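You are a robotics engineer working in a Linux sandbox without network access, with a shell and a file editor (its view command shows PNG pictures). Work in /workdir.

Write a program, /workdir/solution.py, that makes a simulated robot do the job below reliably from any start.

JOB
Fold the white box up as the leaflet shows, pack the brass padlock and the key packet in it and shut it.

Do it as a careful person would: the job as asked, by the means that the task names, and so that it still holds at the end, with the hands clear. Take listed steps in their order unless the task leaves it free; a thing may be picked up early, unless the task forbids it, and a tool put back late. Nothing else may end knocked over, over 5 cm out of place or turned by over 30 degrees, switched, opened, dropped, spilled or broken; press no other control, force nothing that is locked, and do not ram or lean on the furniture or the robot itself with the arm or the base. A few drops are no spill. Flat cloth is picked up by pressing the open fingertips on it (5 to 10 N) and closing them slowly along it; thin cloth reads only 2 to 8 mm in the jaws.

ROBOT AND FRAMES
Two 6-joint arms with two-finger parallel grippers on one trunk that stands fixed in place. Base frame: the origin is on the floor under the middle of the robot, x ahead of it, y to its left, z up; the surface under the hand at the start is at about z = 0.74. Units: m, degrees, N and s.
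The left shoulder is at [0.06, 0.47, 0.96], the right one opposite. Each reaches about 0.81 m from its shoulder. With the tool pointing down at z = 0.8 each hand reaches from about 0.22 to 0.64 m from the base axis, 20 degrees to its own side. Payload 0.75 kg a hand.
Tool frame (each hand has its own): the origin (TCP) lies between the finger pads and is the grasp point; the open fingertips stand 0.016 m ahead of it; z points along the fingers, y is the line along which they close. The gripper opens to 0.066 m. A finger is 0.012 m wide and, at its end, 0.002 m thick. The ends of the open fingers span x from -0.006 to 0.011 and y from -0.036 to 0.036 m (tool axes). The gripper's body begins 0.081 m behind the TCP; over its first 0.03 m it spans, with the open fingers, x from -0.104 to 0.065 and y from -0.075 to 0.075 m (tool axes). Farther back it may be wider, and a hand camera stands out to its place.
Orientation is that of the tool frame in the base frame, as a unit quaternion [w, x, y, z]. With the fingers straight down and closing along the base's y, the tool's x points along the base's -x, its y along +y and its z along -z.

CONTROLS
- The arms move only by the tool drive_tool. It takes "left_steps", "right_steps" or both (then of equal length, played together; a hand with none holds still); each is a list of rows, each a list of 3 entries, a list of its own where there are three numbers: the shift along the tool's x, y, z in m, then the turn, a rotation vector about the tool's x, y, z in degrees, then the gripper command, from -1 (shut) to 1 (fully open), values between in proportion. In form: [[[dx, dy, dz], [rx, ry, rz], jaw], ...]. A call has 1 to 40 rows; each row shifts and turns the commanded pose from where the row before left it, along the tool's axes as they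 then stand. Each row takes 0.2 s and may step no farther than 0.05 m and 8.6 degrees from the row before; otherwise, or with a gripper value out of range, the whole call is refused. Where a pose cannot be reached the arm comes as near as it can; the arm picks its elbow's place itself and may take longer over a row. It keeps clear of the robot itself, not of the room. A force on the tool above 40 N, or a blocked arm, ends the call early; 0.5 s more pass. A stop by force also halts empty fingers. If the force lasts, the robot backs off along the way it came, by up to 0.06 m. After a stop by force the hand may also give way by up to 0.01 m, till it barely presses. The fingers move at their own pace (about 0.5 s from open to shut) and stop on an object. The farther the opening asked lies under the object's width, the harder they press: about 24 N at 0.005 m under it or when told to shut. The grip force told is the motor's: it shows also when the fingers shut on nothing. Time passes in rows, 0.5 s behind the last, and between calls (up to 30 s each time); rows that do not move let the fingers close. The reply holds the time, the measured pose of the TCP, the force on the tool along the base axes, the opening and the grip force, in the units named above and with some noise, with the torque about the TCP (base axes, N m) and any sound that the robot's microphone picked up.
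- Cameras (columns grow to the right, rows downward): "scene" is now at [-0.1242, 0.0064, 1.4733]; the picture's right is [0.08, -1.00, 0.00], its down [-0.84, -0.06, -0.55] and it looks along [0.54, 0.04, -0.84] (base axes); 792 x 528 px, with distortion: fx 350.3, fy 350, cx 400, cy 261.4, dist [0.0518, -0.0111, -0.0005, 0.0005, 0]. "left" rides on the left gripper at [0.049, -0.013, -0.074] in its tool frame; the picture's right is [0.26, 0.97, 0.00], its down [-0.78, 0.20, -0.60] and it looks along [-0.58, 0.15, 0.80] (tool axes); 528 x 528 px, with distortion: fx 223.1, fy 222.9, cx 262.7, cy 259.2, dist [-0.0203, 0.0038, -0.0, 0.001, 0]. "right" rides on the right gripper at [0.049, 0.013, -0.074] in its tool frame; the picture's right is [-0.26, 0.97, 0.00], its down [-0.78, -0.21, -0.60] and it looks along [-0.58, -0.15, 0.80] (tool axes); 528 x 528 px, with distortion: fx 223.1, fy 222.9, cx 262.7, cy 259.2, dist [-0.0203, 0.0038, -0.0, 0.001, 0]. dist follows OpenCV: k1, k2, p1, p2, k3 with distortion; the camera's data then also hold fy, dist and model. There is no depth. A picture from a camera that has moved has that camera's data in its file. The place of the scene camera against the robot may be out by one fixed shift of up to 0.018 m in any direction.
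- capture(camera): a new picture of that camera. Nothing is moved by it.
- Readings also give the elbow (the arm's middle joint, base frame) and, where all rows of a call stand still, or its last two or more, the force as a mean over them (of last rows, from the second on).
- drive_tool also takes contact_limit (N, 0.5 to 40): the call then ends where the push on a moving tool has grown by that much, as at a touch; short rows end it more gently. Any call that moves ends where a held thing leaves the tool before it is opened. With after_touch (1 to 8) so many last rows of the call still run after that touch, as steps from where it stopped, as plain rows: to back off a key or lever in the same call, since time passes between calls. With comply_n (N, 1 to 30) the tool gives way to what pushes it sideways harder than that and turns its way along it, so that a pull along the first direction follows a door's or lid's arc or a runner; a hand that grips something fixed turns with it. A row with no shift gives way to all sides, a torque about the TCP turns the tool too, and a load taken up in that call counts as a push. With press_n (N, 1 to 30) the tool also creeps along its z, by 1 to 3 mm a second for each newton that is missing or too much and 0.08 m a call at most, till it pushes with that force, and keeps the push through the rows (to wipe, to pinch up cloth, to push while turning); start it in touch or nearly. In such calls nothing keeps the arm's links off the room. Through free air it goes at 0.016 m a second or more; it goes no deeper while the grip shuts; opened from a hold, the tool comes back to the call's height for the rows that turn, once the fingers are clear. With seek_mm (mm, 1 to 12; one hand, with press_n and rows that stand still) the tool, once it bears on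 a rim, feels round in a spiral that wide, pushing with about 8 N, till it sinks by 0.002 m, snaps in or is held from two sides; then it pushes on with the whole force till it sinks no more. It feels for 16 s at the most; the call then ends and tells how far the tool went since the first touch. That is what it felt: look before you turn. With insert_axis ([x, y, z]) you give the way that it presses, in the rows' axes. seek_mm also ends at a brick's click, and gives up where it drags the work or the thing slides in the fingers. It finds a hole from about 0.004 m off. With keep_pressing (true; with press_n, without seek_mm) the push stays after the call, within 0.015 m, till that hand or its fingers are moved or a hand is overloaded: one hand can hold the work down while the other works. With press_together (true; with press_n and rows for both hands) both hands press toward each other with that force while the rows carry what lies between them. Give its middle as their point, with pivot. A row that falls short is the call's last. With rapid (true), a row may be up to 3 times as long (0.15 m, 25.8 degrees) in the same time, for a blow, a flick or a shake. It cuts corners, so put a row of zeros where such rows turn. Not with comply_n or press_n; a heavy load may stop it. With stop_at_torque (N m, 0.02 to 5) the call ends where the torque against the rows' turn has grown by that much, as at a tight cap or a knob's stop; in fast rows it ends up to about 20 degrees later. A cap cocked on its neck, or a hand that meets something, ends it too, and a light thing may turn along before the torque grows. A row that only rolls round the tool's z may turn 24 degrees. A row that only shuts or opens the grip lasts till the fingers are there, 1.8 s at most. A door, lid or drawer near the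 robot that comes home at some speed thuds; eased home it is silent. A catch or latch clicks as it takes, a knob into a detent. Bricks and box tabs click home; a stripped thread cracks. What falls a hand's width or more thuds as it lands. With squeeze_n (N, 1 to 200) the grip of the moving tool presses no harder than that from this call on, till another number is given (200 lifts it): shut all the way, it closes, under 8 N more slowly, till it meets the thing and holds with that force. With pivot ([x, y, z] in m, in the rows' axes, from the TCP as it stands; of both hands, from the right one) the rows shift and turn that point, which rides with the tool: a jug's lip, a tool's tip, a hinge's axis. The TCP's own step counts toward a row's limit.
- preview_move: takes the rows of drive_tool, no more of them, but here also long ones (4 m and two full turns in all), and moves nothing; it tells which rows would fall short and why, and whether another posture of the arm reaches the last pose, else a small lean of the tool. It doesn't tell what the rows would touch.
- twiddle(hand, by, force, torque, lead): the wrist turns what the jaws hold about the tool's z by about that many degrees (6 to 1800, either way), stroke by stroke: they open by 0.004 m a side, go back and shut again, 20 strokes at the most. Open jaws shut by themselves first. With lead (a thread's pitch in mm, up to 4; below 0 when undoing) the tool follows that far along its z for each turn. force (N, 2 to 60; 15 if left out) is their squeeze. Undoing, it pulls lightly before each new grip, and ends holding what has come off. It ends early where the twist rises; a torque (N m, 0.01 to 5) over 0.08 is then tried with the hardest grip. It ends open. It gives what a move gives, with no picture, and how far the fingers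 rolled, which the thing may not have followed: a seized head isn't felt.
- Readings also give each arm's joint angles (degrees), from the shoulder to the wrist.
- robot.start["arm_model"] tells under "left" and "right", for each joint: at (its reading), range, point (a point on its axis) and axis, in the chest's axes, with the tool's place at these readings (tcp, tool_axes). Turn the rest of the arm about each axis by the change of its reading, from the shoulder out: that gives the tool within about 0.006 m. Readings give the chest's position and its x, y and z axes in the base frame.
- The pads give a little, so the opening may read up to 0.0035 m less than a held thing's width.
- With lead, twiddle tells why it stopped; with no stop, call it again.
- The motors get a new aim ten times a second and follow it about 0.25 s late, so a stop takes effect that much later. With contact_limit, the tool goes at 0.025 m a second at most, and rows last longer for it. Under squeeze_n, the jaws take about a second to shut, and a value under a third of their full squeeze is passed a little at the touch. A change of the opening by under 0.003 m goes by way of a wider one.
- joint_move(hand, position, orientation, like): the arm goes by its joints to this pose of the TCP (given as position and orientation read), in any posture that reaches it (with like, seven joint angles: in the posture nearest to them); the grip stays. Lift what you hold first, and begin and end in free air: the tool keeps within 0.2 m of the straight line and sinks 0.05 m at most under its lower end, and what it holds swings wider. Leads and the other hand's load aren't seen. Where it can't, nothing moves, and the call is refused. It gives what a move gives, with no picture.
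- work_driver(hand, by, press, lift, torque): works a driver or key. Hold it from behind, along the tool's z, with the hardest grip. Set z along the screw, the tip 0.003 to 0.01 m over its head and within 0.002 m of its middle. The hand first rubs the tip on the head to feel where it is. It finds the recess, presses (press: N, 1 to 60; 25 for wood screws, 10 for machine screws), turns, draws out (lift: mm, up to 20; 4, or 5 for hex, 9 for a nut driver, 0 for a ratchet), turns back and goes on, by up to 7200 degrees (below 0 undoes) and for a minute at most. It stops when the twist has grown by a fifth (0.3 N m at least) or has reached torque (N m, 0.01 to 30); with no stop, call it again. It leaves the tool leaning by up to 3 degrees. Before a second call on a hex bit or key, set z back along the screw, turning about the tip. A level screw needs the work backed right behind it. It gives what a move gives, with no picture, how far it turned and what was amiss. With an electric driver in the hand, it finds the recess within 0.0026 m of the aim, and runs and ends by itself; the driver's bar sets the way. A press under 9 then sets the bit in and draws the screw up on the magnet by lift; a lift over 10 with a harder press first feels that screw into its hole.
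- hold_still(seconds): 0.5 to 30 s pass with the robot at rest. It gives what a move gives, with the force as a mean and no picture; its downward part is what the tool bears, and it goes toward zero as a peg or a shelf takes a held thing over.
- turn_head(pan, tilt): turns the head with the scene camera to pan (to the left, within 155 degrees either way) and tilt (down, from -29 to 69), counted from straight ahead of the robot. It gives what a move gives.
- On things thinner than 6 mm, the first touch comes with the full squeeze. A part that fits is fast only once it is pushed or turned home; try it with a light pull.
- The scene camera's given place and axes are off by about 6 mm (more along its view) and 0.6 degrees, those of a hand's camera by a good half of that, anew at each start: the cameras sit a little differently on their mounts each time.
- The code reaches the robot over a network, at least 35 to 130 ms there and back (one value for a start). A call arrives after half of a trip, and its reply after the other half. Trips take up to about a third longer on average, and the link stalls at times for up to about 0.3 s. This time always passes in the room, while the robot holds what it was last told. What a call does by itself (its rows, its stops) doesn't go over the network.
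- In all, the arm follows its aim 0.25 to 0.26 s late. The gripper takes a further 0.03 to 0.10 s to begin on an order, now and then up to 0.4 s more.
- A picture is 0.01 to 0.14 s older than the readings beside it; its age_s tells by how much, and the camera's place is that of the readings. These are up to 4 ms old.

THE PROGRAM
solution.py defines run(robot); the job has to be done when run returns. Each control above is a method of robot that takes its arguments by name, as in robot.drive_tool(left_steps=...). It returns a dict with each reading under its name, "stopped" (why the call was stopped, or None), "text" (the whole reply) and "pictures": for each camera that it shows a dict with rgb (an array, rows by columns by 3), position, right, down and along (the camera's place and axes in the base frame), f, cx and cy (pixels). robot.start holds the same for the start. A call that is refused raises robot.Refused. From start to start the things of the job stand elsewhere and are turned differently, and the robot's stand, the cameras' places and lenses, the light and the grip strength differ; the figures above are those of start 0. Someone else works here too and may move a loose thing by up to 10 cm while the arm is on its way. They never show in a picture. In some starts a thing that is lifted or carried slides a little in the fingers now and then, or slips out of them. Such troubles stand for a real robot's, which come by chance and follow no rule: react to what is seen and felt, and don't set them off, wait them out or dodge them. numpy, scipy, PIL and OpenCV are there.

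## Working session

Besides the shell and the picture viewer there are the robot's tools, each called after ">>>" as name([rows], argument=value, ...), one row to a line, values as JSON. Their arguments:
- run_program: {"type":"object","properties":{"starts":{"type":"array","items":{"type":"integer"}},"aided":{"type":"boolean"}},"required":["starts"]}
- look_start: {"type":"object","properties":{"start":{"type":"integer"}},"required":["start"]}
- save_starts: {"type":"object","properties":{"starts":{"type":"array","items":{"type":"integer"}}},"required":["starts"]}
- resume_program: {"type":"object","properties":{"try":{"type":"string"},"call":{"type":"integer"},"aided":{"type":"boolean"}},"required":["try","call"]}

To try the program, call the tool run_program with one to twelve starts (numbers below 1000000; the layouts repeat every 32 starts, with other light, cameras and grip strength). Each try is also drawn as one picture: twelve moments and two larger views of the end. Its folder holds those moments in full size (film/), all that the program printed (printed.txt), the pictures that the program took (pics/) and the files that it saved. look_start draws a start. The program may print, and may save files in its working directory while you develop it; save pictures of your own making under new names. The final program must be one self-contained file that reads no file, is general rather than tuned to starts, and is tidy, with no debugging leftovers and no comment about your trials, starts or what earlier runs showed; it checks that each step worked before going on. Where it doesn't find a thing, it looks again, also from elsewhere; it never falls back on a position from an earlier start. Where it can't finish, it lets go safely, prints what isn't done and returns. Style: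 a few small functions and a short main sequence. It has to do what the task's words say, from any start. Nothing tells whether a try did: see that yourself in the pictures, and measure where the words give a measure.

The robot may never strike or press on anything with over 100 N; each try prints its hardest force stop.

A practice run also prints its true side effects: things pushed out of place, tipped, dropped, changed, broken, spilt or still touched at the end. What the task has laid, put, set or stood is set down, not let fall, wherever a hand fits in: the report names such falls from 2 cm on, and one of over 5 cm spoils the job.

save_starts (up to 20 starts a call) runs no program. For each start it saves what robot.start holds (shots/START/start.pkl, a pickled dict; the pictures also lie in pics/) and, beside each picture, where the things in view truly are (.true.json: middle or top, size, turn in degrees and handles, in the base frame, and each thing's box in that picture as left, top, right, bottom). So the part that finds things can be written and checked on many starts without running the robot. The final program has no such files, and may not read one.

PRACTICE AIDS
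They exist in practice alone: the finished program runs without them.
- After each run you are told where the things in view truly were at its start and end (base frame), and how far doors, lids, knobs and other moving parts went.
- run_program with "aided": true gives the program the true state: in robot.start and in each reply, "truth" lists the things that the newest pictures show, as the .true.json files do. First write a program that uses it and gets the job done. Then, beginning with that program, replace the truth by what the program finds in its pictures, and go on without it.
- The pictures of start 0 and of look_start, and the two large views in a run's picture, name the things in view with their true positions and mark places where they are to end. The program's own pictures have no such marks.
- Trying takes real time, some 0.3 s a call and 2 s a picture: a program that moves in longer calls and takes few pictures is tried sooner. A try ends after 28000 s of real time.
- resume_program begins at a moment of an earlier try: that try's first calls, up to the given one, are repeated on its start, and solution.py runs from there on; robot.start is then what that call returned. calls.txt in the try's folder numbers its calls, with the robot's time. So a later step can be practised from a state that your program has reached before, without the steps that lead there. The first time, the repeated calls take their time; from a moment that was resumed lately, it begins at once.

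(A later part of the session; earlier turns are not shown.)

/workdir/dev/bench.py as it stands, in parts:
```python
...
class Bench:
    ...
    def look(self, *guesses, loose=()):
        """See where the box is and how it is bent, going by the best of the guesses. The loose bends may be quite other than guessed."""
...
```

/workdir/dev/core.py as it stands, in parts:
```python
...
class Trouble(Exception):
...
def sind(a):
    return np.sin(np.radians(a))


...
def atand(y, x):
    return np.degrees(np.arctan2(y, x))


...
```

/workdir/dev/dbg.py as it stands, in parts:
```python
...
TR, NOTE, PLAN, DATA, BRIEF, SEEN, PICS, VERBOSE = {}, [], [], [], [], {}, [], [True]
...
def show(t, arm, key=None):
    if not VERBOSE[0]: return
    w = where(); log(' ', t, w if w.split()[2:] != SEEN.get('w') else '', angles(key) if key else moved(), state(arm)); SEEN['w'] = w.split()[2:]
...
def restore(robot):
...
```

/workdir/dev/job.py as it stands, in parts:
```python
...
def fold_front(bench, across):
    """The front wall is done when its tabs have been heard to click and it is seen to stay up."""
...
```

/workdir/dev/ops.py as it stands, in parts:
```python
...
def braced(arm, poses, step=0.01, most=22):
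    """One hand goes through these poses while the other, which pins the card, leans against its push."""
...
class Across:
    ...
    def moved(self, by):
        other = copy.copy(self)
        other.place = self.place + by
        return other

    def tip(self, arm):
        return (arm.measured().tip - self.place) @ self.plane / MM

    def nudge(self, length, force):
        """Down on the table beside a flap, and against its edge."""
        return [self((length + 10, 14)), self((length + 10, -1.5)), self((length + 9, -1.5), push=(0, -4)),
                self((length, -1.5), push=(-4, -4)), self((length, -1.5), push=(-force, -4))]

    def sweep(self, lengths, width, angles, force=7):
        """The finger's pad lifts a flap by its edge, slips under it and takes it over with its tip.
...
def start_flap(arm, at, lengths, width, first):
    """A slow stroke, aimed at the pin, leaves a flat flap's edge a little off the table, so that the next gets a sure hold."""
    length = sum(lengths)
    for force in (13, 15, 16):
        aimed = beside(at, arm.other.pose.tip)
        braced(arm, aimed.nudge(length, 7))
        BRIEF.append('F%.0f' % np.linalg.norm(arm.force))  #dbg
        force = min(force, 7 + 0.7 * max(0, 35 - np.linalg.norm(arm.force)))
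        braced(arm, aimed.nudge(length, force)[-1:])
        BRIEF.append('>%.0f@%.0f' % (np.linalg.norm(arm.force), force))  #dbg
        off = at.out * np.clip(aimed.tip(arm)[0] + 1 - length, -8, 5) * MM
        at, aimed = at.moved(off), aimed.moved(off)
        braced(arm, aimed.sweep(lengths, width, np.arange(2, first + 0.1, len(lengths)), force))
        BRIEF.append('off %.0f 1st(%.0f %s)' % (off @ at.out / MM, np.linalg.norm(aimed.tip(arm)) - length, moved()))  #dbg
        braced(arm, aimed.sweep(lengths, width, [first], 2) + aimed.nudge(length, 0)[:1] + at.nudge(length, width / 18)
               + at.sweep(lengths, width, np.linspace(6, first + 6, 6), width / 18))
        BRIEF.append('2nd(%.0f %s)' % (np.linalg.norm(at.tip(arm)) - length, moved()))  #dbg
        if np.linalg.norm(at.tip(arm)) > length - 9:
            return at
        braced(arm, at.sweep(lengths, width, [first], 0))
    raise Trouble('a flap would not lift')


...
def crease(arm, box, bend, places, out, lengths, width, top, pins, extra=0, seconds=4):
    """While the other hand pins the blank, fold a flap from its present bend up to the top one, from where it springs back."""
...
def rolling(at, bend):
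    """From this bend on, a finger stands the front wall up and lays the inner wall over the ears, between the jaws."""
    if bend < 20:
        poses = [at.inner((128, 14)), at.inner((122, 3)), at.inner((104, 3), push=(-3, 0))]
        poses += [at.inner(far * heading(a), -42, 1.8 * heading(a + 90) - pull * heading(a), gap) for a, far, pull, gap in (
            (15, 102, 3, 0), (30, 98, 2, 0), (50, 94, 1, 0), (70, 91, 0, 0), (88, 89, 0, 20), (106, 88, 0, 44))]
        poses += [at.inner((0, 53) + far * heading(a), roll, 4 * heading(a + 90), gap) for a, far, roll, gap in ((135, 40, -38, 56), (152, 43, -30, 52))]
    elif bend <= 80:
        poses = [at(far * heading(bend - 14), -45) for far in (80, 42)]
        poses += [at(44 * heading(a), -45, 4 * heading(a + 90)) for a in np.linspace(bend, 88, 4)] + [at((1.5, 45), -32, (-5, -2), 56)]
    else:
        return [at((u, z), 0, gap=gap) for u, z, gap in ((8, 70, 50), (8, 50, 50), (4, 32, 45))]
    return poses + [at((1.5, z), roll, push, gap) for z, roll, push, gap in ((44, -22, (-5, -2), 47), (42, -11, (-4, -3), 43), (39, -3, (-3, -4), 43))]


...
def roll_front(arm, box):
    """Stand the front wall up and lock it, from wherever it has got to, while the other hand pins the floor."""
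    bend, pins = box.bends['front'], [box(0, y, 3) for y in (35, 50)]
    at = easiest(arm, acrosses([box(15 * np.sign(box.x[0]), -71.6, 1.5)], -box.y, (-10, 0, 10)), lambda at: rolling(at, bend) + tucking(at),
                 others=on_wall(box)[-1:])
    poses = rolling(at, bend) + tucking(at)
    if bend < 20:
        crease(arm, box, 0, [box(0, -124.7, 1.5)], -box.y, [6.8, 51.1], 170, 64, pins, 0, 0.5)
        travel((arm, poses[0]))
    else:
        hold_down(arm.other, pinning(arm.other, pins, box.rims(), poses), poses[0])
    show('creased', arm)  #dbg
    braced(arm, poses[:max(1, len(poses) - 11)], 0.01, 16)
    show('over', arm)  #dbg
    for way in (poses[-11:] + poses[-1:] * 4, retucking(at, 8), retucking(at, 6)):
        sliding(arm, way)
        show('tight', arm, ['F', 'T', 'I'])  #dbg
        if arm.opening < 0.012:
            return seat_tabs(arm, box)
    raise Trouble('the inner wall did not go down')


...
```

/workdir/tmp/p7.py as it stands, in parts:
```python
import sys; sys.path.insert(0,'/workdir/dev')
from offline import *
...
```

```bash
cd /workdir && cat > tmp/ed17.py <<'EOF'
import sys; sys.path.insert(0,'/workdir/dev'); from sub import sub
sub('ops.py', '''    """A slow stroke, aimed at the pin, leaves a flat flap's edge a little off the table, so that the next gets a sure hold."""
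    length = sum(lengths)
''', '''    """A slow stroke, aimed at the pin, leaves a flat flap's edge a little off the table, so that the next gets a sure hold."""
    def at_edge(at):
        return np.linalg.norm(at.tip(arm)) > length - 9
    length = sum(lengths)
''')
sub('ops.py', '''        braced(arm, aimed.sweep(lengths, width, [first], 2) + aimed.nudge(length, 0)[:1] + at.nudge(length, width / 18)
               + at.sweep(lengths, width, np.linspace(6, first + 6, 6), width / 18))
        BRIEF.append('2nd(%.0f %s)' % (np.linalg.norm(at.tip(arm)) - length, moved()))  #dbg
        if np.linalg.norm(at.tip(arm)) > length - 9:
            return at
        braced(arm, at.sweep(lengths, width, [first], 0))
''', '''        for last in [aimed] if at_edge(aimed) else [aimed, at]:
            braced(arm, last.sweep(lengths, width, [first], 2) + last.nudge(length, 0)[:1] + at.nudge(length, width / 18)
                   + at.sweep(lengths, width, np.linspace(6, first + 6, 6), width / 18))
            BRIEF.append('2nd(%.0f %s)' % (np.linalg.norm(at.tip(arm)) - length, moved()))  #dbg
            if not at_edge(at):
                break
        else:
            return at
        braced(arm, at.sweep(lengths, width, [first], 0))
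''')
sub('ops.py', '''    if bend < 20:
        crease(arm, box, 0, [box(0, -124.7, 1.5)], -box.y, [6.8, 51.1], 170, 64, pins, 0, 0.5)
''', '''    end = np.array([53.1, 6.8, 51.1]) @ sind(np.cumsum([box.bends[name] for name in ('front', 'top', 'inner')]))
    if bend < 20 and end < 22:
        crease(arm, box, atand(end, 58), [box(0, -124.7, 1.5)], -box.y, [6.8, 51.1], 170, 64, pins, 0, 0.5)
''')
sub('ops.py', '''        show('tight', arm, ['F', 'T', 'I'])  #dbg
        if arm.opening < 0.012:
''', '''        show('tight', arm, ['F', 'T', 'I'])  #dbg
        if arm.opening < 0.002:
            raise Trouble('the jaws missed the front wall')
        if arm.opening < 0.012:
''')
EOF
python3 tmp/ed17.py; grep -n "def sind" -A3 dev/core.py; grep -n "def atand" -A3 dev/core.py; cat dev/bench.py; grep -B6 -A6 "g0.0/18" runs/101_*/log.txt | cut -c1-200 | head -30
```

```text
52:def sind(a):
53-    return np.sin(np.radians(a))
54-
55-
64:def atand(y, x):
65-    return np.degrees(np.arctan2(y, x))
66-
67-


# ---------------------------------------------------------------- finding out where the hands truly are

ERRORS = np.array([1.5, 0.5, 0.5, 3, 3, 2, 0.4, 0.4, 0.4, 0.5, 0.5, 0.5, 20, 20, 1.5])     # how large an arm's errors may be


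def survey(arm, box, room, count=10):
    """Poses, as unlike as may be, from which the hand's camera looks at the flat blank."""
    def roomy(q):
        return q[4] > 28 and abs(q[5]) < 145
    poses = []
    for y, far, lean, toward, jaws in itertools.product((-160, -50, 60, 170), (0.24, 0.32, 0.4), (15, 30, 45), range(0, 360, 45), range(0, 360, 30)):
        R = leaning(lean, toward, jaws)
        pose = Pose(box(0, y) - R @ (arm.mount[1][:, 2] * far + arm.mount[0] - Z * 0.016), R, OPEN)
        if 0.08 < pose.tip[2] - TABLE < 0.2 and 0.3 < pose.tip[0] < room.far - 0.12 and strain(arm, [pose]) < 0.8 and roomy(arm.joints(pose)):
            poses.append(pose)
    if len(poses) < count:
        raise Trouble(f'the {arm.name} hand cannot come near the blank')
    joints = np.array([arm.joints(pose) for pose in poses]) * (2, 2, 2, 1, 1, 0.5)
    chosen = [int(np.argmax([pose.tip[2] - pose.R[2, 2] for pose in poses]))]
    while len(chosen) < count:
        chosen.append(int(cdist(joints, joints[chosen]).min(1).argmax()))
    order = chosen[:1]
    while len(order) < count:
        order.append(min(set(chosen) - set(order), key=lambda i: np.linalg.norm(joints[i] - joints[order[-1]])))
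    return [poses[i] for i in order]


def find_mount(arm, views):
    """Where the camera sits on the hand, from the fingers that all its pictures show."""
    mean = views[0].moved(*arm.mount)
    mean.shade, mean.hidden = np.mean([view.shade for view in views], 0), 0 * mean.hidden
    fingers = Fingers(OPEN)
    shift = fit(lambda x: (fingers, [mean.nudged(np.r_[x, 0, 0, 0])]), (5, 5, 5), (22, 16, 12, 8, 5, 3, 3))
    return arm.mount[0] + shift * MM, arm.mount[1]


def locate(view, box, starts):
    """The view moved to where it truly was taken from, or None."""
    for start in starts:
        x = fit(lambda x: (box, [view.nudged(x + start)]), (15, 15, 10, 4, 4, 4), (30, 20, 14, 9, 6, 4, 2, 2))
        support = view.nudged(x + start).support(box)[1]
        if len(support) > 60 and support.mean() > 0.75:
            return view.nudged(x + start)


def calibrate(arm, box, shots):
    """Fit the arm's errors to pictures of the flat blank, each with the joints' readings. Tells how many fitted."""
    def misses(errors):
        cameras = [(arm.camera(q, errors), view) for q, view in located]
        return np.concatenate([np.r_[(p - view.place) / MM, 3 * turn_between(A, view.axes)] for (p, A), view in cameras] + [errors / ERRORS])
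    arm.mount = find_mount(arm, [view for _, view in shots])
    starts = [np.r_[0, 0, 0, a, b, 0] for a, b in itertools.product((0, -6, 6), repeat=2)]
    for _ in range(2):
        located = []
        for q, view in shots:
            view = locate(view.moved(*arm.camera(q)), box, starts)
            if view:
                located.append((q, view))
                arm.errors = least_squares(misses, arm.errors, loss='soft_l1').x
    NOTE.append((len(located), np.linalg.norm(misses(arm.errors)[:-15].reshape(-1, 6), axis=1).round(1)))  #dbg
    return np.sum(np.linalg.norm(misses(arm.errors)[:-15].reshape(-1, 6), axis=1) < 4)


def parked(arm):
    return Pose([0.3, 0.48 * arm.outward[1], 0.98], frame(-Z, rot(Z, -15 * arm.outward[1]) @ Y), OPEN)


class Bench:
    """The robot, and what it has seen of the table and the box."""

    def __init__(self, robot):
        self.robot, self.arms = robot, (Arm(robot, 'left'), Arm(robot, 'right'))
        self.arms[0].other, self.arms[1].other = self.arms[::-1]

    def picture(self, camera):
        return View(self.robot.capture(camera=camera)['pictures'][camera])

    def overview(self):
        return self.picture('scene').moved(*self.head)

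    def close_view(self, arm):
        return self.picture(arm.name).moved(*arm.camera(arm.read_q))

    def take_in(self, view):
        """Note the room round the flat blank, and which hand is at the blank's front and which at its lid."""
        self.room = Room(view, self.box)
        self.front_arm, self.lid_arm = self.arms if self.box.y[1] < 0 else self.arms[::-1]
        edge = self.room.left if self.front_arm.name == 'left' else -self.room.right
        self.aside = min(max(0.28, (self.box.rims() @ self.front_arm.outward).max() + 0.06), edge - 0.03)
        for arm in self.arms:
            arm.leaflet = self.room.leaflet

    def find_flat(self):
        for pan, tilt in ((0, 55), (-20, 50), (20, 50), (0, 42)):
            self.robot.turn_head(pan=pan, tilt=tilt)
            view = self.picture('scene')
            support, self.box = find_blank(view)
            if support > 0.75:
                return view
        raise Trouble('the flat blank is not to be seen')

    def take_survey(self, arm):
        shots = []
        for pose in survey(arm, self.box, self.room):
            if self.attempt(travel, (arm, pose), clear=0.13):
                shots.append((arm.read_q, self.picture(arm.name)))
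        self.park(clear=0.13)
        return shots

    def get_ready(self):
        """Find the blank, and learn from it how far the arms' readings and the cameras are out."""
        for arm in self.arms:
            self.attempt(arm.home, parked(arm))
        self.park()
        for _ in range(3):
            self.take_in(self.find_flat())
            shots = [self.take_survey(arm) for arm in self.arms]
            view = self.picture('scene')
            if find_blank(view)[1].distance(self.box) < 0.003 and all(calibrate(arm, self.box, own) >= 6 for arm, own in zip(self.arms, shots)):
                break
        else:
            raise Trouble('the hands could not be located by their cameras')
        shift = np.mean([arm.errors[12:14] for arm in self.arms], 0)
        for arm in self.arms:
            arm.errors[12:14] -= shift
            arm.pose = arm.measured().but(gap=OPEN)
        self.box, view = self.box.moved([*-shift, 0]), view.nudged(np.r_[-shift, 0, 0, 0, 0])
        view = view.nudged(fit(lambda x: (self.box, [view.nudged(x)]), (15, 15, 15, 0.7, 0.7, 0.7), (6, 4, 3, 2, 2)))
        self.head = view.place, view.axes
        self.take_in(view)

    def attempt(self, move, *args, **options):
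        """Whether a move went through. Where it did not, the hands are taken clear."""
        try:
            move(*args, **options)
            return True
        except Trouble as why:
            log('  TROUBLE', move.__name__, str(why)[:90], where(), moved())  #dbg
            regain(self.arms)
            return False

    def park(self, clear=0.1):
        """Take both hands out of the work and out of the picture."""
        for _ in range(3):
            moves = [(arm, parked(arm)) for arm in self.arms if np.linalg.norm(arm.pose.tip - parked(arm).tip) > 0.02]
            if not moves or self.attempt(travel, *moves, clear=clear):
                return

    def viewing(self, arm, box):
        """A pose from which the hand's camera looks at the box, or at its lid while that is being worked on."""
        at = box(0, 120 * (box.bends['front'] > 80 and not box.raised()))
        off = 0.31 if arm is self.lid_arm and box.raised() else 0.1
        place = np.clip(at[0] + 0.02, 0.33, min(0.44, self.room.far - 0.12)) * X + max(at @ arm.outward + off, -0.02) * arm.outward
        return Pose(place + Z * (TABLE + 0.16), leaning(30, 90 * arm.outward[1], 90 - 90 * arm.outward[1]), OPEN)

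    def look(self, *guesses, loose=()):
        """See where the box is and how it is bent, going by the best of the guesses. The loose bends may be quite other than guessed."""
        guesses = guesses or [self.box]
        first = guesses[0]
        for farther in (0, 0.05, 0.15):
            self.attempt(travel, *((arm, self.viewing(arm, first).shifted(arm.outward * farther)) for arm in self.arms))
            self.views = [self.overview()] + [self.close_view(arm) for arm in self.arms]
            found = [follow(guess, self.views, loose) for guess in guesses]
            support, box = max(found, key=lambda each: each[0])
            if support < 0.72 or box.distance(first) > 0.02:
                _, place, yaw = self.views[0].search(card(box.bends), first.centre, 0.16, first.yaw + np.arange(-45, 46, 3))
                found += [follow(Box(place, yaw, guess.bends), self.views, loose) for guess in guesses]
                support, box = max(found, key=lambda each: each[0])
            looked(self, support, box)  #dbg
            if support > 0.6:
                self.box = box
                return
            loose = list(PANELS)[1:]
        raise Trouble('the box cannot be made out')

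    def look_over(self):
        """See from afar where the flat blank is."""
        self.box = find_blank(self.overview())[1]

    def bring(self, low, high, left):
        """Get the box between these distances ahead and so far to the left and, once a side stands, square to the robot."""
        force = 7
        for _ in range(12):
            box = self.box
            if box.bends['floor']:
                self.attempt(right_tray, self.front_arm, box)
                self.look(box.bent({'floor': 0}), box)
                continue
            yaw = 180 * round(box.yaw / 180) if box.standing() else box.yaw
            goal = Box((np.clip(box.centre[0], low + 0.008, high - 0.008), left), yaw, box.bends)
            if low <= box.centre[0] <= high and abs(box.yaw - yaw) < 4 and abs(box.centre[1] - goal.centre[1]) < (0.015 if box.standing() else 0.03):
                return
            if box.standing():
                self.look(goal if self.attempt(slide, [self.front_arm] if box.raised() else self.arms, box, goal) else box)
            else:
                through = self.attempt(drag, self.arms, box, goal, force)
                self.look(box.moved([*(goal.centre - box.centre)[:2] / MM * 0.7, 0]))
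                force = min(force + 2.5, 14) if through and self.box.distance(box) < 0.012 else 7
        raise Trouble('the box would not slide to its place')

    def holds(self, thing):
        """Whether the last look showed this thing in the box, where the walls may hide part of it."""
        scores = [view.search(thing, self.box.centre, 0.055, self.box.yaw + np.arange(0, 360, 15))[0] for view in self.views]
        log('  holds', thing.__name__, np.round(np.float64(scores), 2).tolist())  #dbg
        return max(scores) > 0.37

    def find(self, thing):
        """The place and the turn of a thing on the table."""
        room = self.room
        self.park()
        for spot in (None, *itertools.product((0.33, 0.45), (0.3, 0.1, -0.1, -0.3))):
            if spot:
                arm = self.arms[spot[1] < 0]
                self.attempt(travel, (arm, parked(arm).but(tip=[*spot, 0.96])), (arm.other, parked(arm.other)), clear=0.2)
            view = self.close_view(arm) if spot else self.overview()
            _, place, yaw = view.search(thing, (room.near + 0.22, (room.left + room.right) / 2),
                                        np.array([0.26, (room.left - room.right) / 2 + 0.03]), range(0, 360, 10))
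            score, place, yaw = view.search(thing, place, 0.03, yaw + np.r_[-12:13:4])
            found(thing, score, place, yaw)  #dbg
            if score > FOUND:
                return place, yaw
        raise Trouble(f'the {thing.__name__} is not to be seen')
runs/101_start114/log.txt-look#252 0.92 t429 box 386 -27 178  d[ 0 -1] 0.6 lf=92(+1) 
runs/101_start114/log.txt-front
runs/101_start114/log.txt-  F18 >21@13 off 1 1st(-16 -) 2nd(1 F=4.9 T=16.4 I=14.7) F=0.1 T=3.2 I=-1.6 [21. 44.] held - [21. 44.] F[-8. 12.  3.]
runs/101_start114/log.txt-  rehome False l e[2 2 5] r[0 0 0] F[10 -4 -5] g0.1/18
runs/101_start114/log.txt-  creased t456 box 388 -26 178  - l e[ 1  2 -1] r[0 0 0] F[-7  4  6] g0.1/18
runs/101_start114/log.txt-  over  - l e[-6 -3 -2] r[0 0 0] F[-7  8  4] g56.1/0
runs/101_start114/log.txt:  tight  F=-0.0 T=3.3 I=-1.5 l e[-5 -6  0] r[ 0  0 -1] F[ 13 -18  -6] g0.0/18
runs/101_start114/log.txt:  slid t478 box 388 -27 178  F=0.1 T=3.4 I=-1.5 l e[-3  3 -7] r[0 1 0] F[-5  6 23] g0.0/18
runs/101_start114/log.txt-    F=0.1 T=3.4 I=-1.5 r e[ -5  -5 -11] r[0 1 0] F[ 1  7 21] g0.0/17
runs/101_start114/log.txt-  pressed  F=0.1 T=3.4 I=-1.5 r e[ -7  -5 -11] r[-1  1  0] F[-1 -2 19] g0.0/17
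runs/101_start114/log.txt-look#278 0.94 t488 box 388 -27 178  d[ 0 -1] 0.2 R=87(-1) lf=86(+7) F=0(-6) T=3(+7) I=-2(+6) l0.86
runs/101_start114/log.txt-look#282 0.90 t492 box 388 -27 178  d[ 0 -1] 0.3 lf=86(+6) T=3(-6) I=-2(+6) 
runs/101_start114/log.txt-front
runs/101_start114/log.txt-  F15 >21@13 off -1 1st(-4 T=26 I=16) 2nd(-6 F=3 T=32) T=42 [31. 40.] held - [31. 40.] F[-8. 17.  4.]
--
runs/101_start114/log.txt-crease_wing ('wing', -1)
runs/101_start114/log.txt-  flat t643 box 380 107 178 tilt29 B=28 l e[0 3 0] r[0 0 0] F[-4  9 23] g0.0/16
runs/101_start114/log.txt-  F25 >29@13 off 1 1st(-1 lw=28) 2nd(-5 lw=37) lw=159 [-31.  13.] held lw=162 [-31.  12.] F[3. 1. 6.]
runs/101_start114/log.txt-look#373 0.83 t684 box 381 117 178  d[-2 -1] 0.3 lw=95(-1) 
runs/101_start114/log.txt-look#381 0.83 t693 box 417 119 179  d[-1  0] 0.3  
runs/101_start114/log.txt-crease_wing ('wing', 1)
runs/101_start114/log.txt:  flat t701 box 417 110 179 tilt28 - l e[0 2 0] r[0 0 0] F[-6  7 20] g0.0/18
runs/101_start114/log.txt-  F14 >23@13 off 0 1st(-1 rw=20) 2nd(-2 rw=31) rw=155 [-25.  12.] held rw=160 [-28.  11.] F[-8. -4.  4.]
runs/101_start114/log.txt-look#401 0.82 t737 box 418 120 179  d[-3 -1] 0.2 rw=94(-2) 
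runs/101_start114/log.txt-look#409 0.90 t748 box 387 29 179  d[-1 -1] 0.6  
runs/101_start114/log.txt-bend_flap flap
runs/101_start114/log.txt-  took t754 box 387 27 179  B=30 flap=18 r e[-1  1  3] r[0 0 0] F[1 2 4] g2.0/23
runs/101_start114/log.txt-  bent t759 box 390 27 179  B=28 flap=115 r e[-1  0  1] r[0 0 0] F[ -8 -14   3] g2.0/23
--
runs/101_start114/log.txt-look#447 0.87 t811 box 388 30 179  d[-1 -1] 0.8  
```

```bash
cd /workdir && cat dev/state.py dev/all.py dev/final.py dev/x1.py mk.sh; cat dev/dbg.py; sed -n '230,240p;262,272p' runs/102_start121/calls.txt | cut -c1-150
```

```text
import sys,pickle,numpy as np,base64,zlib
# state.py RUN:CALL ... -> dev/calib.py holds the bench's knowledge at the last look up to that call, keyed by robot time
S={}
for a in sys.argv[1:]:
    run,call=a.split(':'); D=[d for d in pickle.load(open(f'/workdir/runs/{run}/data.pkl','rb')) if 'state' in d and d['n']<=int(call)]
    t=float(open(f'/workdir/runs/{run}/calls.txt').read().split('\n')[[l.split(' ')[0] for l in open(f'/workdir/runs/{run}/calls.txt')].index(call)].split()[1])
    d=D[-1]; import json,glob; J=json.load(open(sorted(glob.glob(f'/workdir/runs/{run}/pics/*_scene.json'))[-1])); S[t,J['f']+J['cx']*7]=d['state']; print(run,d['n'],d['tag'],t)
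open('/workdir/dev/calib.py','w').write('STATES=%r\n'%base64.b64encode(zlib.compress(pickle.dumps(S))))
def main(robot):
    job(restore(robot) if robot.start['t'] > 1 else ready(robot))


def run(robot):
    bench = Bench(robot)
    steps = [('find the blank', Bench.get_ready), ('lay the padlock and the packet aside', make_room), ('fold the tray', fold_tray),
             ('fold the lid', fold_lid), ('pack the padlock and the packet', pack), ('shut the lid', shut)]
    try:
        while steps:
            steps[0][1](bench)
            steps.pop(0)
    except (Trouble, robot.Refused) as why:
        regain(bench.arms)
        print(f'Stopped because {why}. Not done: {", ".join(name for name, _ in steps)}.')
    bench.park()
def main(robot):
    bench = restore(robot)
    bench.attempt(roll_front, bench.front_arm, bench.box)
#!/bin/sh
cd /workdir; cat dev/core.py dev/box.py dev/eyes.py dev/ops.py dev/bench.py dev/job.py dev/calib.py dev/dbg.py "$@" > solution.py


import pickle, time
np.set_printoptions(suppress=True, linewidth=200, precision=1)
SHORT = {'white box ' + k: v for k, v in {'right side': 'R', 'left side': 'L', 'right front ear': 'rf', 'left front ear': 'lf', 'right back ear': 'rb', 'left back ear': 'lb', 'front wall': 'F', 'wall top': 'T', 'inner wall': 'I', 'back wall': 'B', 'lid': 'lid', 'right lid wing': 'rw', 'left lid wing': 'lw', 'lid flap': 'flap'}.items()}
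KEYS = dict(R=('side', 1), L=('side', -1), rf=('ear', 1, -1), lf=('ear', -1, -1), rb=('ear', 1, 1), lb=('ear', -1, 1), F='front', T='top', I='inner', B='back', lid='lid', flap='flap', rw=('wing', 1), lw=('wing', -1))
TR, NOTE, PLAN, DATA, BRIEF, SEEN, PICS, VERBOSE = {}, [], [], [], [], {}, [], [True]
class Spy:
    def __init__(s, robot): s.robot = robot; s.start = robot.start; s.Refused = robot.Refused; s.note(robot.start); s.n = 0
    def note(s, r):
        for t in r.get('truth', []): TR[SHORT.get(t['name'], t['name'])] = t
        TR['t'] = r.get('t', TR.get('t'))
    def __getattr__(s, k):
        def call(**kw):
            r = getattr(s.robot, k)(**kw); s.note(r); s.last = r; s.n += 1; TR['n'] = s.n
            ex = [l for l in r['text'].split('\n') if l and not l.startswith(('t:', 'left_', 'right_', 'chest', 'head pan', 'left joints', 'right joints', 'stops so far'))]
            if ex and k not in ('capture', 'turn_head'): log('  !', r['t'], ' | '.join(ex)[:110])
            return r
        return call
def angles(keys=None): return ' '.join(('%s=%.1f' if keys == ['F', 'T', 'I'] else '%s=%.0f') % (k, TR[k]['now']) for k in (keys or SHORT.values()) if k in TR and (keys or abs(TR[k]['now']) > 1))
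def where():
    if 'white box' not in TR: return 't%.0f' % TR['t']
    b = TR['white box']; return 't%.0f box %.0f %.0f %.0f %s' % (TR['t'], b['centre'][0] * 1000, b['centre'][1] * 1000, b['yaw'] % 360, 'tilt%s' % b['tilt'] if b['tilt'] else '')
def state(a):
    m = a.measured(); return '%s e%s r%s F%s g%.1f/%.0f' % (a.name[0], ((m.tip - a.pose.tip) * 1000).round().astype(int), (a.pose.R @ turn_between(a.pose.R, m.R)).round().astype(int), a.force.round().astype(int), a.opening * 1000, a.grip)
def show(t, arm, key=None):
    if not VERBOSE[0]: return
    w = where(); log(' ', t, w if w.split()[2:] != SEEN.get('w') else '', angles(key) if key else moved(), state(arm)); SEEN['w'] = w.split()[2:]
def true_box():
    return Box(TR['white box']['centre'], TR['white box']['yaw'], {v: TR[k]['now'] for k, v in KEYS.items() if k in TR})
def moved():
    key = [k for k in SHORT.values() if k in TR and abs(TR[k]['now'] - SEEN.get(k, 0)) > 1.5]; SEEN.update({k: TR[k]['now'] for k in key})
    return angles(key) if key else '-'
def keep(bench, tag, pics=()):
    st = dict(arms=[(a.errors, a.mount) for a in bench.arms], room=vars(bench.room), box=(bench.box.centre, bench.box.yaw, bench.box.bends), rest={k: v for k, v in vars(bench).items() if k in ('head', 'aside')}, off=SEEN.get('off'))
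    DATA.append(dict(tag=tag, n=TR['n'], state=pickle.loads(pickle.dumps(st)), truth=dict(TR), q=[a.read_q for a in bench.arms]))
def restore(robot):
    import base64, zlib
    S = pickle.loads(zlib.decompress(base64.b64decode(STATES)))
    pic = robot.capture(camera='scene')['pictures']['scene']
    st = S[min(S, key=lambda k: abs(k[0] - robot.start['t']) + 1e4 * abs(k[1] - pic['f'] - 7 * pic['cx']))]
    robot.start.setdefault('pictures', {})
    for n in ('left', 'right'): robot.start['pictures'].setdefault(n, pic)
    bench = Bench(robot); vars(bench).update(st['rest']); bench.box = Box(*st['box']); bench.room = Room.__new__(Room); vars(bench.room).update(st['room']); bench.front_arm, bench.lid_arm = bench.arms if bench.box.y[1] < 0 else bench.arms[::-1]; SEEN['off'] = st['off']
    for a, (e, m) in zip(bench.arms, st['arms']):
        a.errors, a.mount, a.leaflet = e, m, bench.room.leaflet; a.take_measured(); a.home(a.pose.shifted(Z * 0.005))
    bench.look()
    return bench
def ready(robot):
    bench = Bench(robot); bench.get_ready()
    if 'white box' in TR: tb = true_box(); SEEN['off'] = bench.box.centre - tb.centre
    log('ready', [(n, r.max()) for n, r in NOTE], where(), SEEN.get('off', Z * 0)[:2] * 1000, 'room %.0f %.0f %.0f' % (bench.room.near * 1000, bench.room.far * 1000, bench.room.left * 1000)); keep(bench, 'ready')
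    return bench
LINES = []
def log(*a):
    if BRIEF: LINES.append('  ' + ' '.join(BRIEF)); BRIEF.clear()
    LINES.append(' '.join(map(str, a)))
def looked(bench, support, box):
    o = 'look#%d %.2f %s' % (TR['n'], support, where())
    if 'white box' in TR:
        tb = true_box(); d = (box.centre - tb.centre - SEEN['off'])[:2] * 1000
        o += ' d%s %.1f ' % (d.round().astype(int), (box.yaw - tb.yaw + 180) % 360 - 180)
        o += ' '.join('%s=%.0f(%+.0f)' % (k, tb.bends[v], box.bends[v] - tb.bends[v]) for k, v in KEYS.items() if k in TR and (abs(box.bends[v] - tb.bends[v]) > 5 or abs(tb.bends[v] - SEEN.get('L' + k, 0)) > 2))
        SEEN.update({'L' + k: tb.bends[v] for k, v in KEYS.items()}); moved()
    else:
        o += ' %s %.0f ' % ((box.centre[:2] * 1000).round(), box.yaw % 360) + ' '.join('%s=%.0f' % (k, box.bends[v]) for k, v in KEYS.items() if abs(box.bends[v] - bench.box.bends[v]) > 3)
    if box.bends['floor']: o += ' TIPPED %.0f' % box.bends['floor']
    log(o, ' '.join(p for p in PLAN if float(p[1:5]) > 0.85)); PLAN.clear()
    old, bench.box = bench.box, box; keep(bench, 'look'); bench.box = old
def found(thing, score, place, yaw):
    n, off, dy = {'padlock': ('brass padlock', 0, -16), 'packet': ('key packet', 90, 0)}[thing.__name__]; o = '  found %s %.2f %s %.0f' % (thing.__name__, score, (place[:2] * 1000).round().astype(int), yaw % 360)
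    if n in TR: t = TR[n]; c = t['centre'] + rot(Z, t['yaw']) @ Y * dy * MM + SEEN['off']; o += ' d%s %.0f' % (((place - c)[:2] * 1000).round().astype(int), (yaw - t['yaw'] - off + 90) % 180 - 90)
    log(o)
def run(robot):
    import traceback
    try: main(Spy(robot)); log('END', where(), angles())
    except Trouble as e: log('FAILED', e, where(), angles(), ' '.join(PLAN))
    except Exception: log(traceback.format_exc()); log('CRASH', where())
    finally:
        pickle.dump(DATA, open('data.pkl', 'wb')); open('log.txt', 'w').write('\n'.join(LINES) + '\n'); print(LINES[-1][:200])
230 433.8 s capture
231 433.9 s capture
232 434.1 s capture
233 437.6 s drive_tool
234 437.7 s capture
235 437.8 s capture
236 437.9 s capture
237 442.7 s drive_tool
238 444.1 s drive_tool
239 445.7 s drive_tool
240 447.7 s drive_tool
262 498.7 s capture
263 498.9 s capture
264 499.0 s capture
265 502.8 s drive_tool
266 502.9 s capture
267 503.1 s capture
268 503.3 s capture
269 508.2 s drive_tool
270 509.6 s drive_tool
271 511.3 s drive_tool
272 513.2 s drive_tool
```

```bash
cd /workdir && python3 dev/state.py 102_start121:236 102_start121:268 && cat > dev/x1.py <<'EOF'
def main(robot):
    bench = restore(robot)
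    bench.look(loose=['front', 'top', 'inner'])
    fold_front(bench, -0.025)
EOF
./mk.sh dev/x1.py
```

```text
102_start121 236 look 437.9
102_start121 268 look 503.3
```

>>> resume_program(try="102_start121", call=236, aided=true)

```text
start 121: the program ran to its end; ended at 496 s after 32 calls; force stops 0; side effects: none; picture: runs/103_start121/film.png
truly, at the start (base frame, m): white box middle [0.483, -0.154, 0.741], turned 171.0 degrees; brass padlock middle [0.364, 0.105, 0.748], turned -178.0 degrees; white box inside top [0.483, -0.156, 0.743], turned 171.0 degrees; key packet middle [0.477, 0.213, 0.748], turned 158.0 degrees; white box right side middle [0.371, -0.137, 0.741], turned to -0.0 degrees (shut 90.0, open 0.0); white box right back ear middle [0.357, -0.233, 0.741], turned to 0.0 degrees (shut 90.0, open 0.0); white box right front ear middle [0.386, -0.04, 0.741], turned to -0.0 degrees (shut 90.0, open 0.0); white box inner wall middle [0.507, 0.002, 0.741], turned to -0.0 degrees (shut 90.0, open 0.0); white box right lid wing middle [0.353, -0.331, 0.741], turned to 0.0 degrees (shut 90.0, open 0.0); white box back wall middle [0.468, -0.251, 0.741], turned to -0.0 degrees (shut 90.0, open 0.0); white box wall top middle [0.503, -0.027, 0.741], turned to -0.0 degrees (shut 90.0, open 0.0); white box front wall middle [0.498, -0.057, 0.741], turned to -0.0 degrees (shut 90.0, open 0.0); white box lid middle [0.454, -0.343, 0.741], turned to -0.0 degrees (shut 90.0, open 0.0); white box left side middle [0.595, -0.171, 0.741], turned to -0.0 degrees (shut 90.0, open 0.0); white box left back ear middle [0.58, -0.268, 0.741], turned to 0.0 degrees (shut 90.0, open 0.0); lever key middle [0.416, 0.527, 0.781], turned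 -90.0 degrees
truly, at the end (base frame, m): white box middle [0.387, -0.027, 0.742], turned 178.0 degrees; brass padlock middle [0.368, 0.265, 0.748], turned -89.0 degrees; white box inside top [0.387, -0.029, 0.743], turned 178.0 degrees; key packet middle [0.472, 0.263, 0.748], turned 178.0 degrees; white box wall top middle [0.389, 0.041, 0.794], turned to 94.6 degrees (shut 90.0, open 0.0); white box inner wall middle [0.389, 0.038, 0.768], turned to 84.6 degrees (shut 90.0, open 0.0); white box front wall middle [0.389, 0.045, 0.768], turned to 89.5 degrees (shut 90.0, open 0.0); white box left side middle [0.473, -0.03, 0.768], turned to 90.1 degrees (shut 90.0, open 0.0); white box left front ear middle [0.446, 0.039, 0.768], turned to 89.6 degrees (shut 90.0, open 0.0); white box left back ear middle [0.441, -0.096, 0.768], turned to 92.8 degrees (shut 90.0, open 0.0); white box lid middle [0.38, -0.218, 0.741], turned to 0.1 degrees (shut 90.0, open 0.0); white box right side middle [0.3, -0.024, 0.768], turned to 90.4 degrees (shut 90.0, open 0.0); white box right back ear middle [0.327, -0.092, 0.768], turned to 91.7 degrees (shut 90.0, open 0.0); white box lid flap middle [0.377, -0.306, 0.742], turned to 0.0 degrees (shut 90.0, open 0.0); white box left lid wing middle [0.482, -0.225, 0.742], turned to 0.1 degrees (shut 90.0, open 0.0); white box back wall middle [0.383, -0.125, 0.742], turned to -0.1 degrees (shut 90.0, open 0.0)
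truly, parts that move: white box right side turns from 90 (shut) to 0 (open) degrees: -0 at the start, -0 to 156.7 on the way, 90.4 at the end; white box right back ear turns from 90 (shut) to 0 (open) degrees: 0 at the start, -61.1 to 160.2 on the way, 91.7 at the end; white box right front ear turns from 90 (shut) to 0 (open) degrees: -0 at the start, -65 to 160 on the way, 89.6 at the end; white box inner wall turns from 90 (shut) to 0 (open) degrees: -0 at the start, -0.8 to 110 on the way, 84.6 at the end; white box right lid wing turns from 90 (shut) to 0 (open) degrees: 0 at the start, 0 to 0 on the way, 0 at the end; white box back wall turns from 90 (shut) to 0 (open) degrees: -0 at the start, -0.8 to 0.3 on the way, -0.1 at the end; white box wall top turns from 90 (shut) to 0 (open) degrees: -0 at the start, -0.9 to 94.6 on the way, 94.6 at the end; white box front wall turns from 90 (shut) to 0 (open) degrees: -0 at the start, -0 to 90.5 on the way, 89.5 at the end
END t496 box 387 -27 178  R=90 L=90 rf=90 lf=90 rb=92 lb=93 F=90 T=95 I=85
```

>>> resume_program(try="102_start121", call=268, aided=true)

```text
start 121: the program ran to its end; ended at 554 s after 31 calls; force stops 0; side effects: none; picture: runs/104_start121/film.png
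truly, at the start (base frame, m): white box middle [0.483, -0.154, 0.741], turned 171.0 degrees; brass padlock middle [0.364, 0.105, 0.748], turned -178.0 degrees; white box inside top [0.483, -0.156, 0.743], turned 171.0 degrees; key packet middle [0.477, 0.213, 0.748], turned 158.0 degrees; white box right side middle [0.371, -0.137, 0.741], turned to -0.0 degrees (shut 90.0, open 0.0); white box right back ear middle [0.357, -0.233, 0.741], turned to 0.0 degrees (shut 90.0, open 0.0); white box right front ear middle [0.386, -0.04, 0.741], turned to -0.0 degrees (shut 90.0, open 0.0); white box inner wall middle [0.507, 0.002, 0.741], turned to -0.0 degrees (shut 90.0, open 0.0); white box right lid wing middle [0.353, -0.331, 0.741], turned to 0.0 degrees (shut 90.0, open 0.0); white box back wall middle [0.468, -0.251, 0.741], turned to -0.0 degrees (shut 90.0, open 0.0); white box wall top middle [0.503, -0.027, 0.741], turned to -0.0 degrees (shut 90.0, open 0.0); white box front wall middle [0.498, -0.057, 0.741], turned to -0.0 degrees (shut 90.0, open 0.0); white box lid middle [0.454, -0.343, 0.741], turned to -0.0 degrees (shut 90.0, open 0.0); white box left side middle [0.595, -0.171, 0.741], turned to -0.0 degrees (shut 90.0, open 0.0); white box left back ear middle [0.58, -0.268, 0.741], turned to 0.0 degrees (shut 90.0, open 0.0); lever key middle [0.416, 0.527, 0.781], turned -90.0 degrees
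truly, at the end (base frame, m): white box middle [0.39, -0.028, 0.742], turned -179.0 degrees; brass padlock middle [0.368, 0.265, 0.748], turned -89.0 degrees; white box inside top [0.39, -0.029, 0.743], turned -179.0 degrees; key packet middle [0.472, 0.263, 0.748], turned 178.0 degrees; white box wall top middle [0.389, 0.041, 0.794], turned to 93.9 degrees (shut 90.0, open 0.0); white box inner wall middle [0.389, 0.037, 0.768], turned to 85.3 degrees (shut 90.0, open 0.0); white box front wall middle [0.389, 0.044, 0.768], turned to 89.5 degrees (shut 90.0, open 0.0); white box left side middle [0.476, -0.027, 0.768], turned to 90.2 degrees (shut 90.0, open 0.0); white box left front ear middle [0.446, 0.041, 0.768], turned to 89.6 degrees (shut 90.0, open 0.0); white box left back ear middle [0.447, -0.097, 0.768], turned to 86.8 degrees (shut 90.0, open 0.0); white box lid middle [0.391, -0.219, 0.742], turned to 0.0 degrees (shut 90.0, open 0.0); white box right side middle [0.303, -0.028, 0.768], turned to 90.3 degrees (shut 90.0, open 0.0); white box right back ear middle [0.333, -0.099, 0.768], turned to 84.6 degrees (shut 90.0, open 0.0); white box lid flap middle [0.392, -0.307, 0.742], turned to 0.0 degrees (shut 90.0, open 0.0); white box left lid wing middle [0.493, -0.221, 0.742], turned to 0.2 degrees (shut 90.0, open 0.0); white box back wall middle [0.39, -0.126, 0.742], turned to -0.0 degrees (shut 90.0, open 0.0)
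truly, parts that move: white box right side turns from 90 (shut) to 0 (open) degrees: -0 at the start, -0 to 90.4 on the way, 90.3 at the end; white box right back ear turns from 90 (shut) to 0 (open) degrees: 0 at the start, 0 to 91.7 on the way, 84.6 at the end; white box right front ear turns from 90 (shut) to 0 (open) degrees: -0 at the start, -0 to 95.7 on the way, 89.6 at the end; white box inner wall turns from 90 (shut) to 0 (open) degrees: -0 at the start, -0 to 108 on the way, 85.3 at the end; white box right lid wing turns from 90 (shut) to 0 (open) degrees: 0 at the start, 0 to 0 on the way, 0 at the end; white box back wall turns from 90 (shut) to 0 (open) degrees: -0 at the start, -1 to 3.6 on the way, -0 at the end; white box wall top turns from 90 (shut) to 0 (open) degrees: -0 at the start, -0 to 96.7 on the way, 93.9 at the end; white box front wall turns from 90 (shut) to 0 (open) degrees: -0 at the start, -0.1 to 90.5 on the way, 89.5 at the end
END t554 box 390 -28 181  R=90 L=90 rf=90 lf=90 rb=85 lb=87 F=90 T=94 I=85
```

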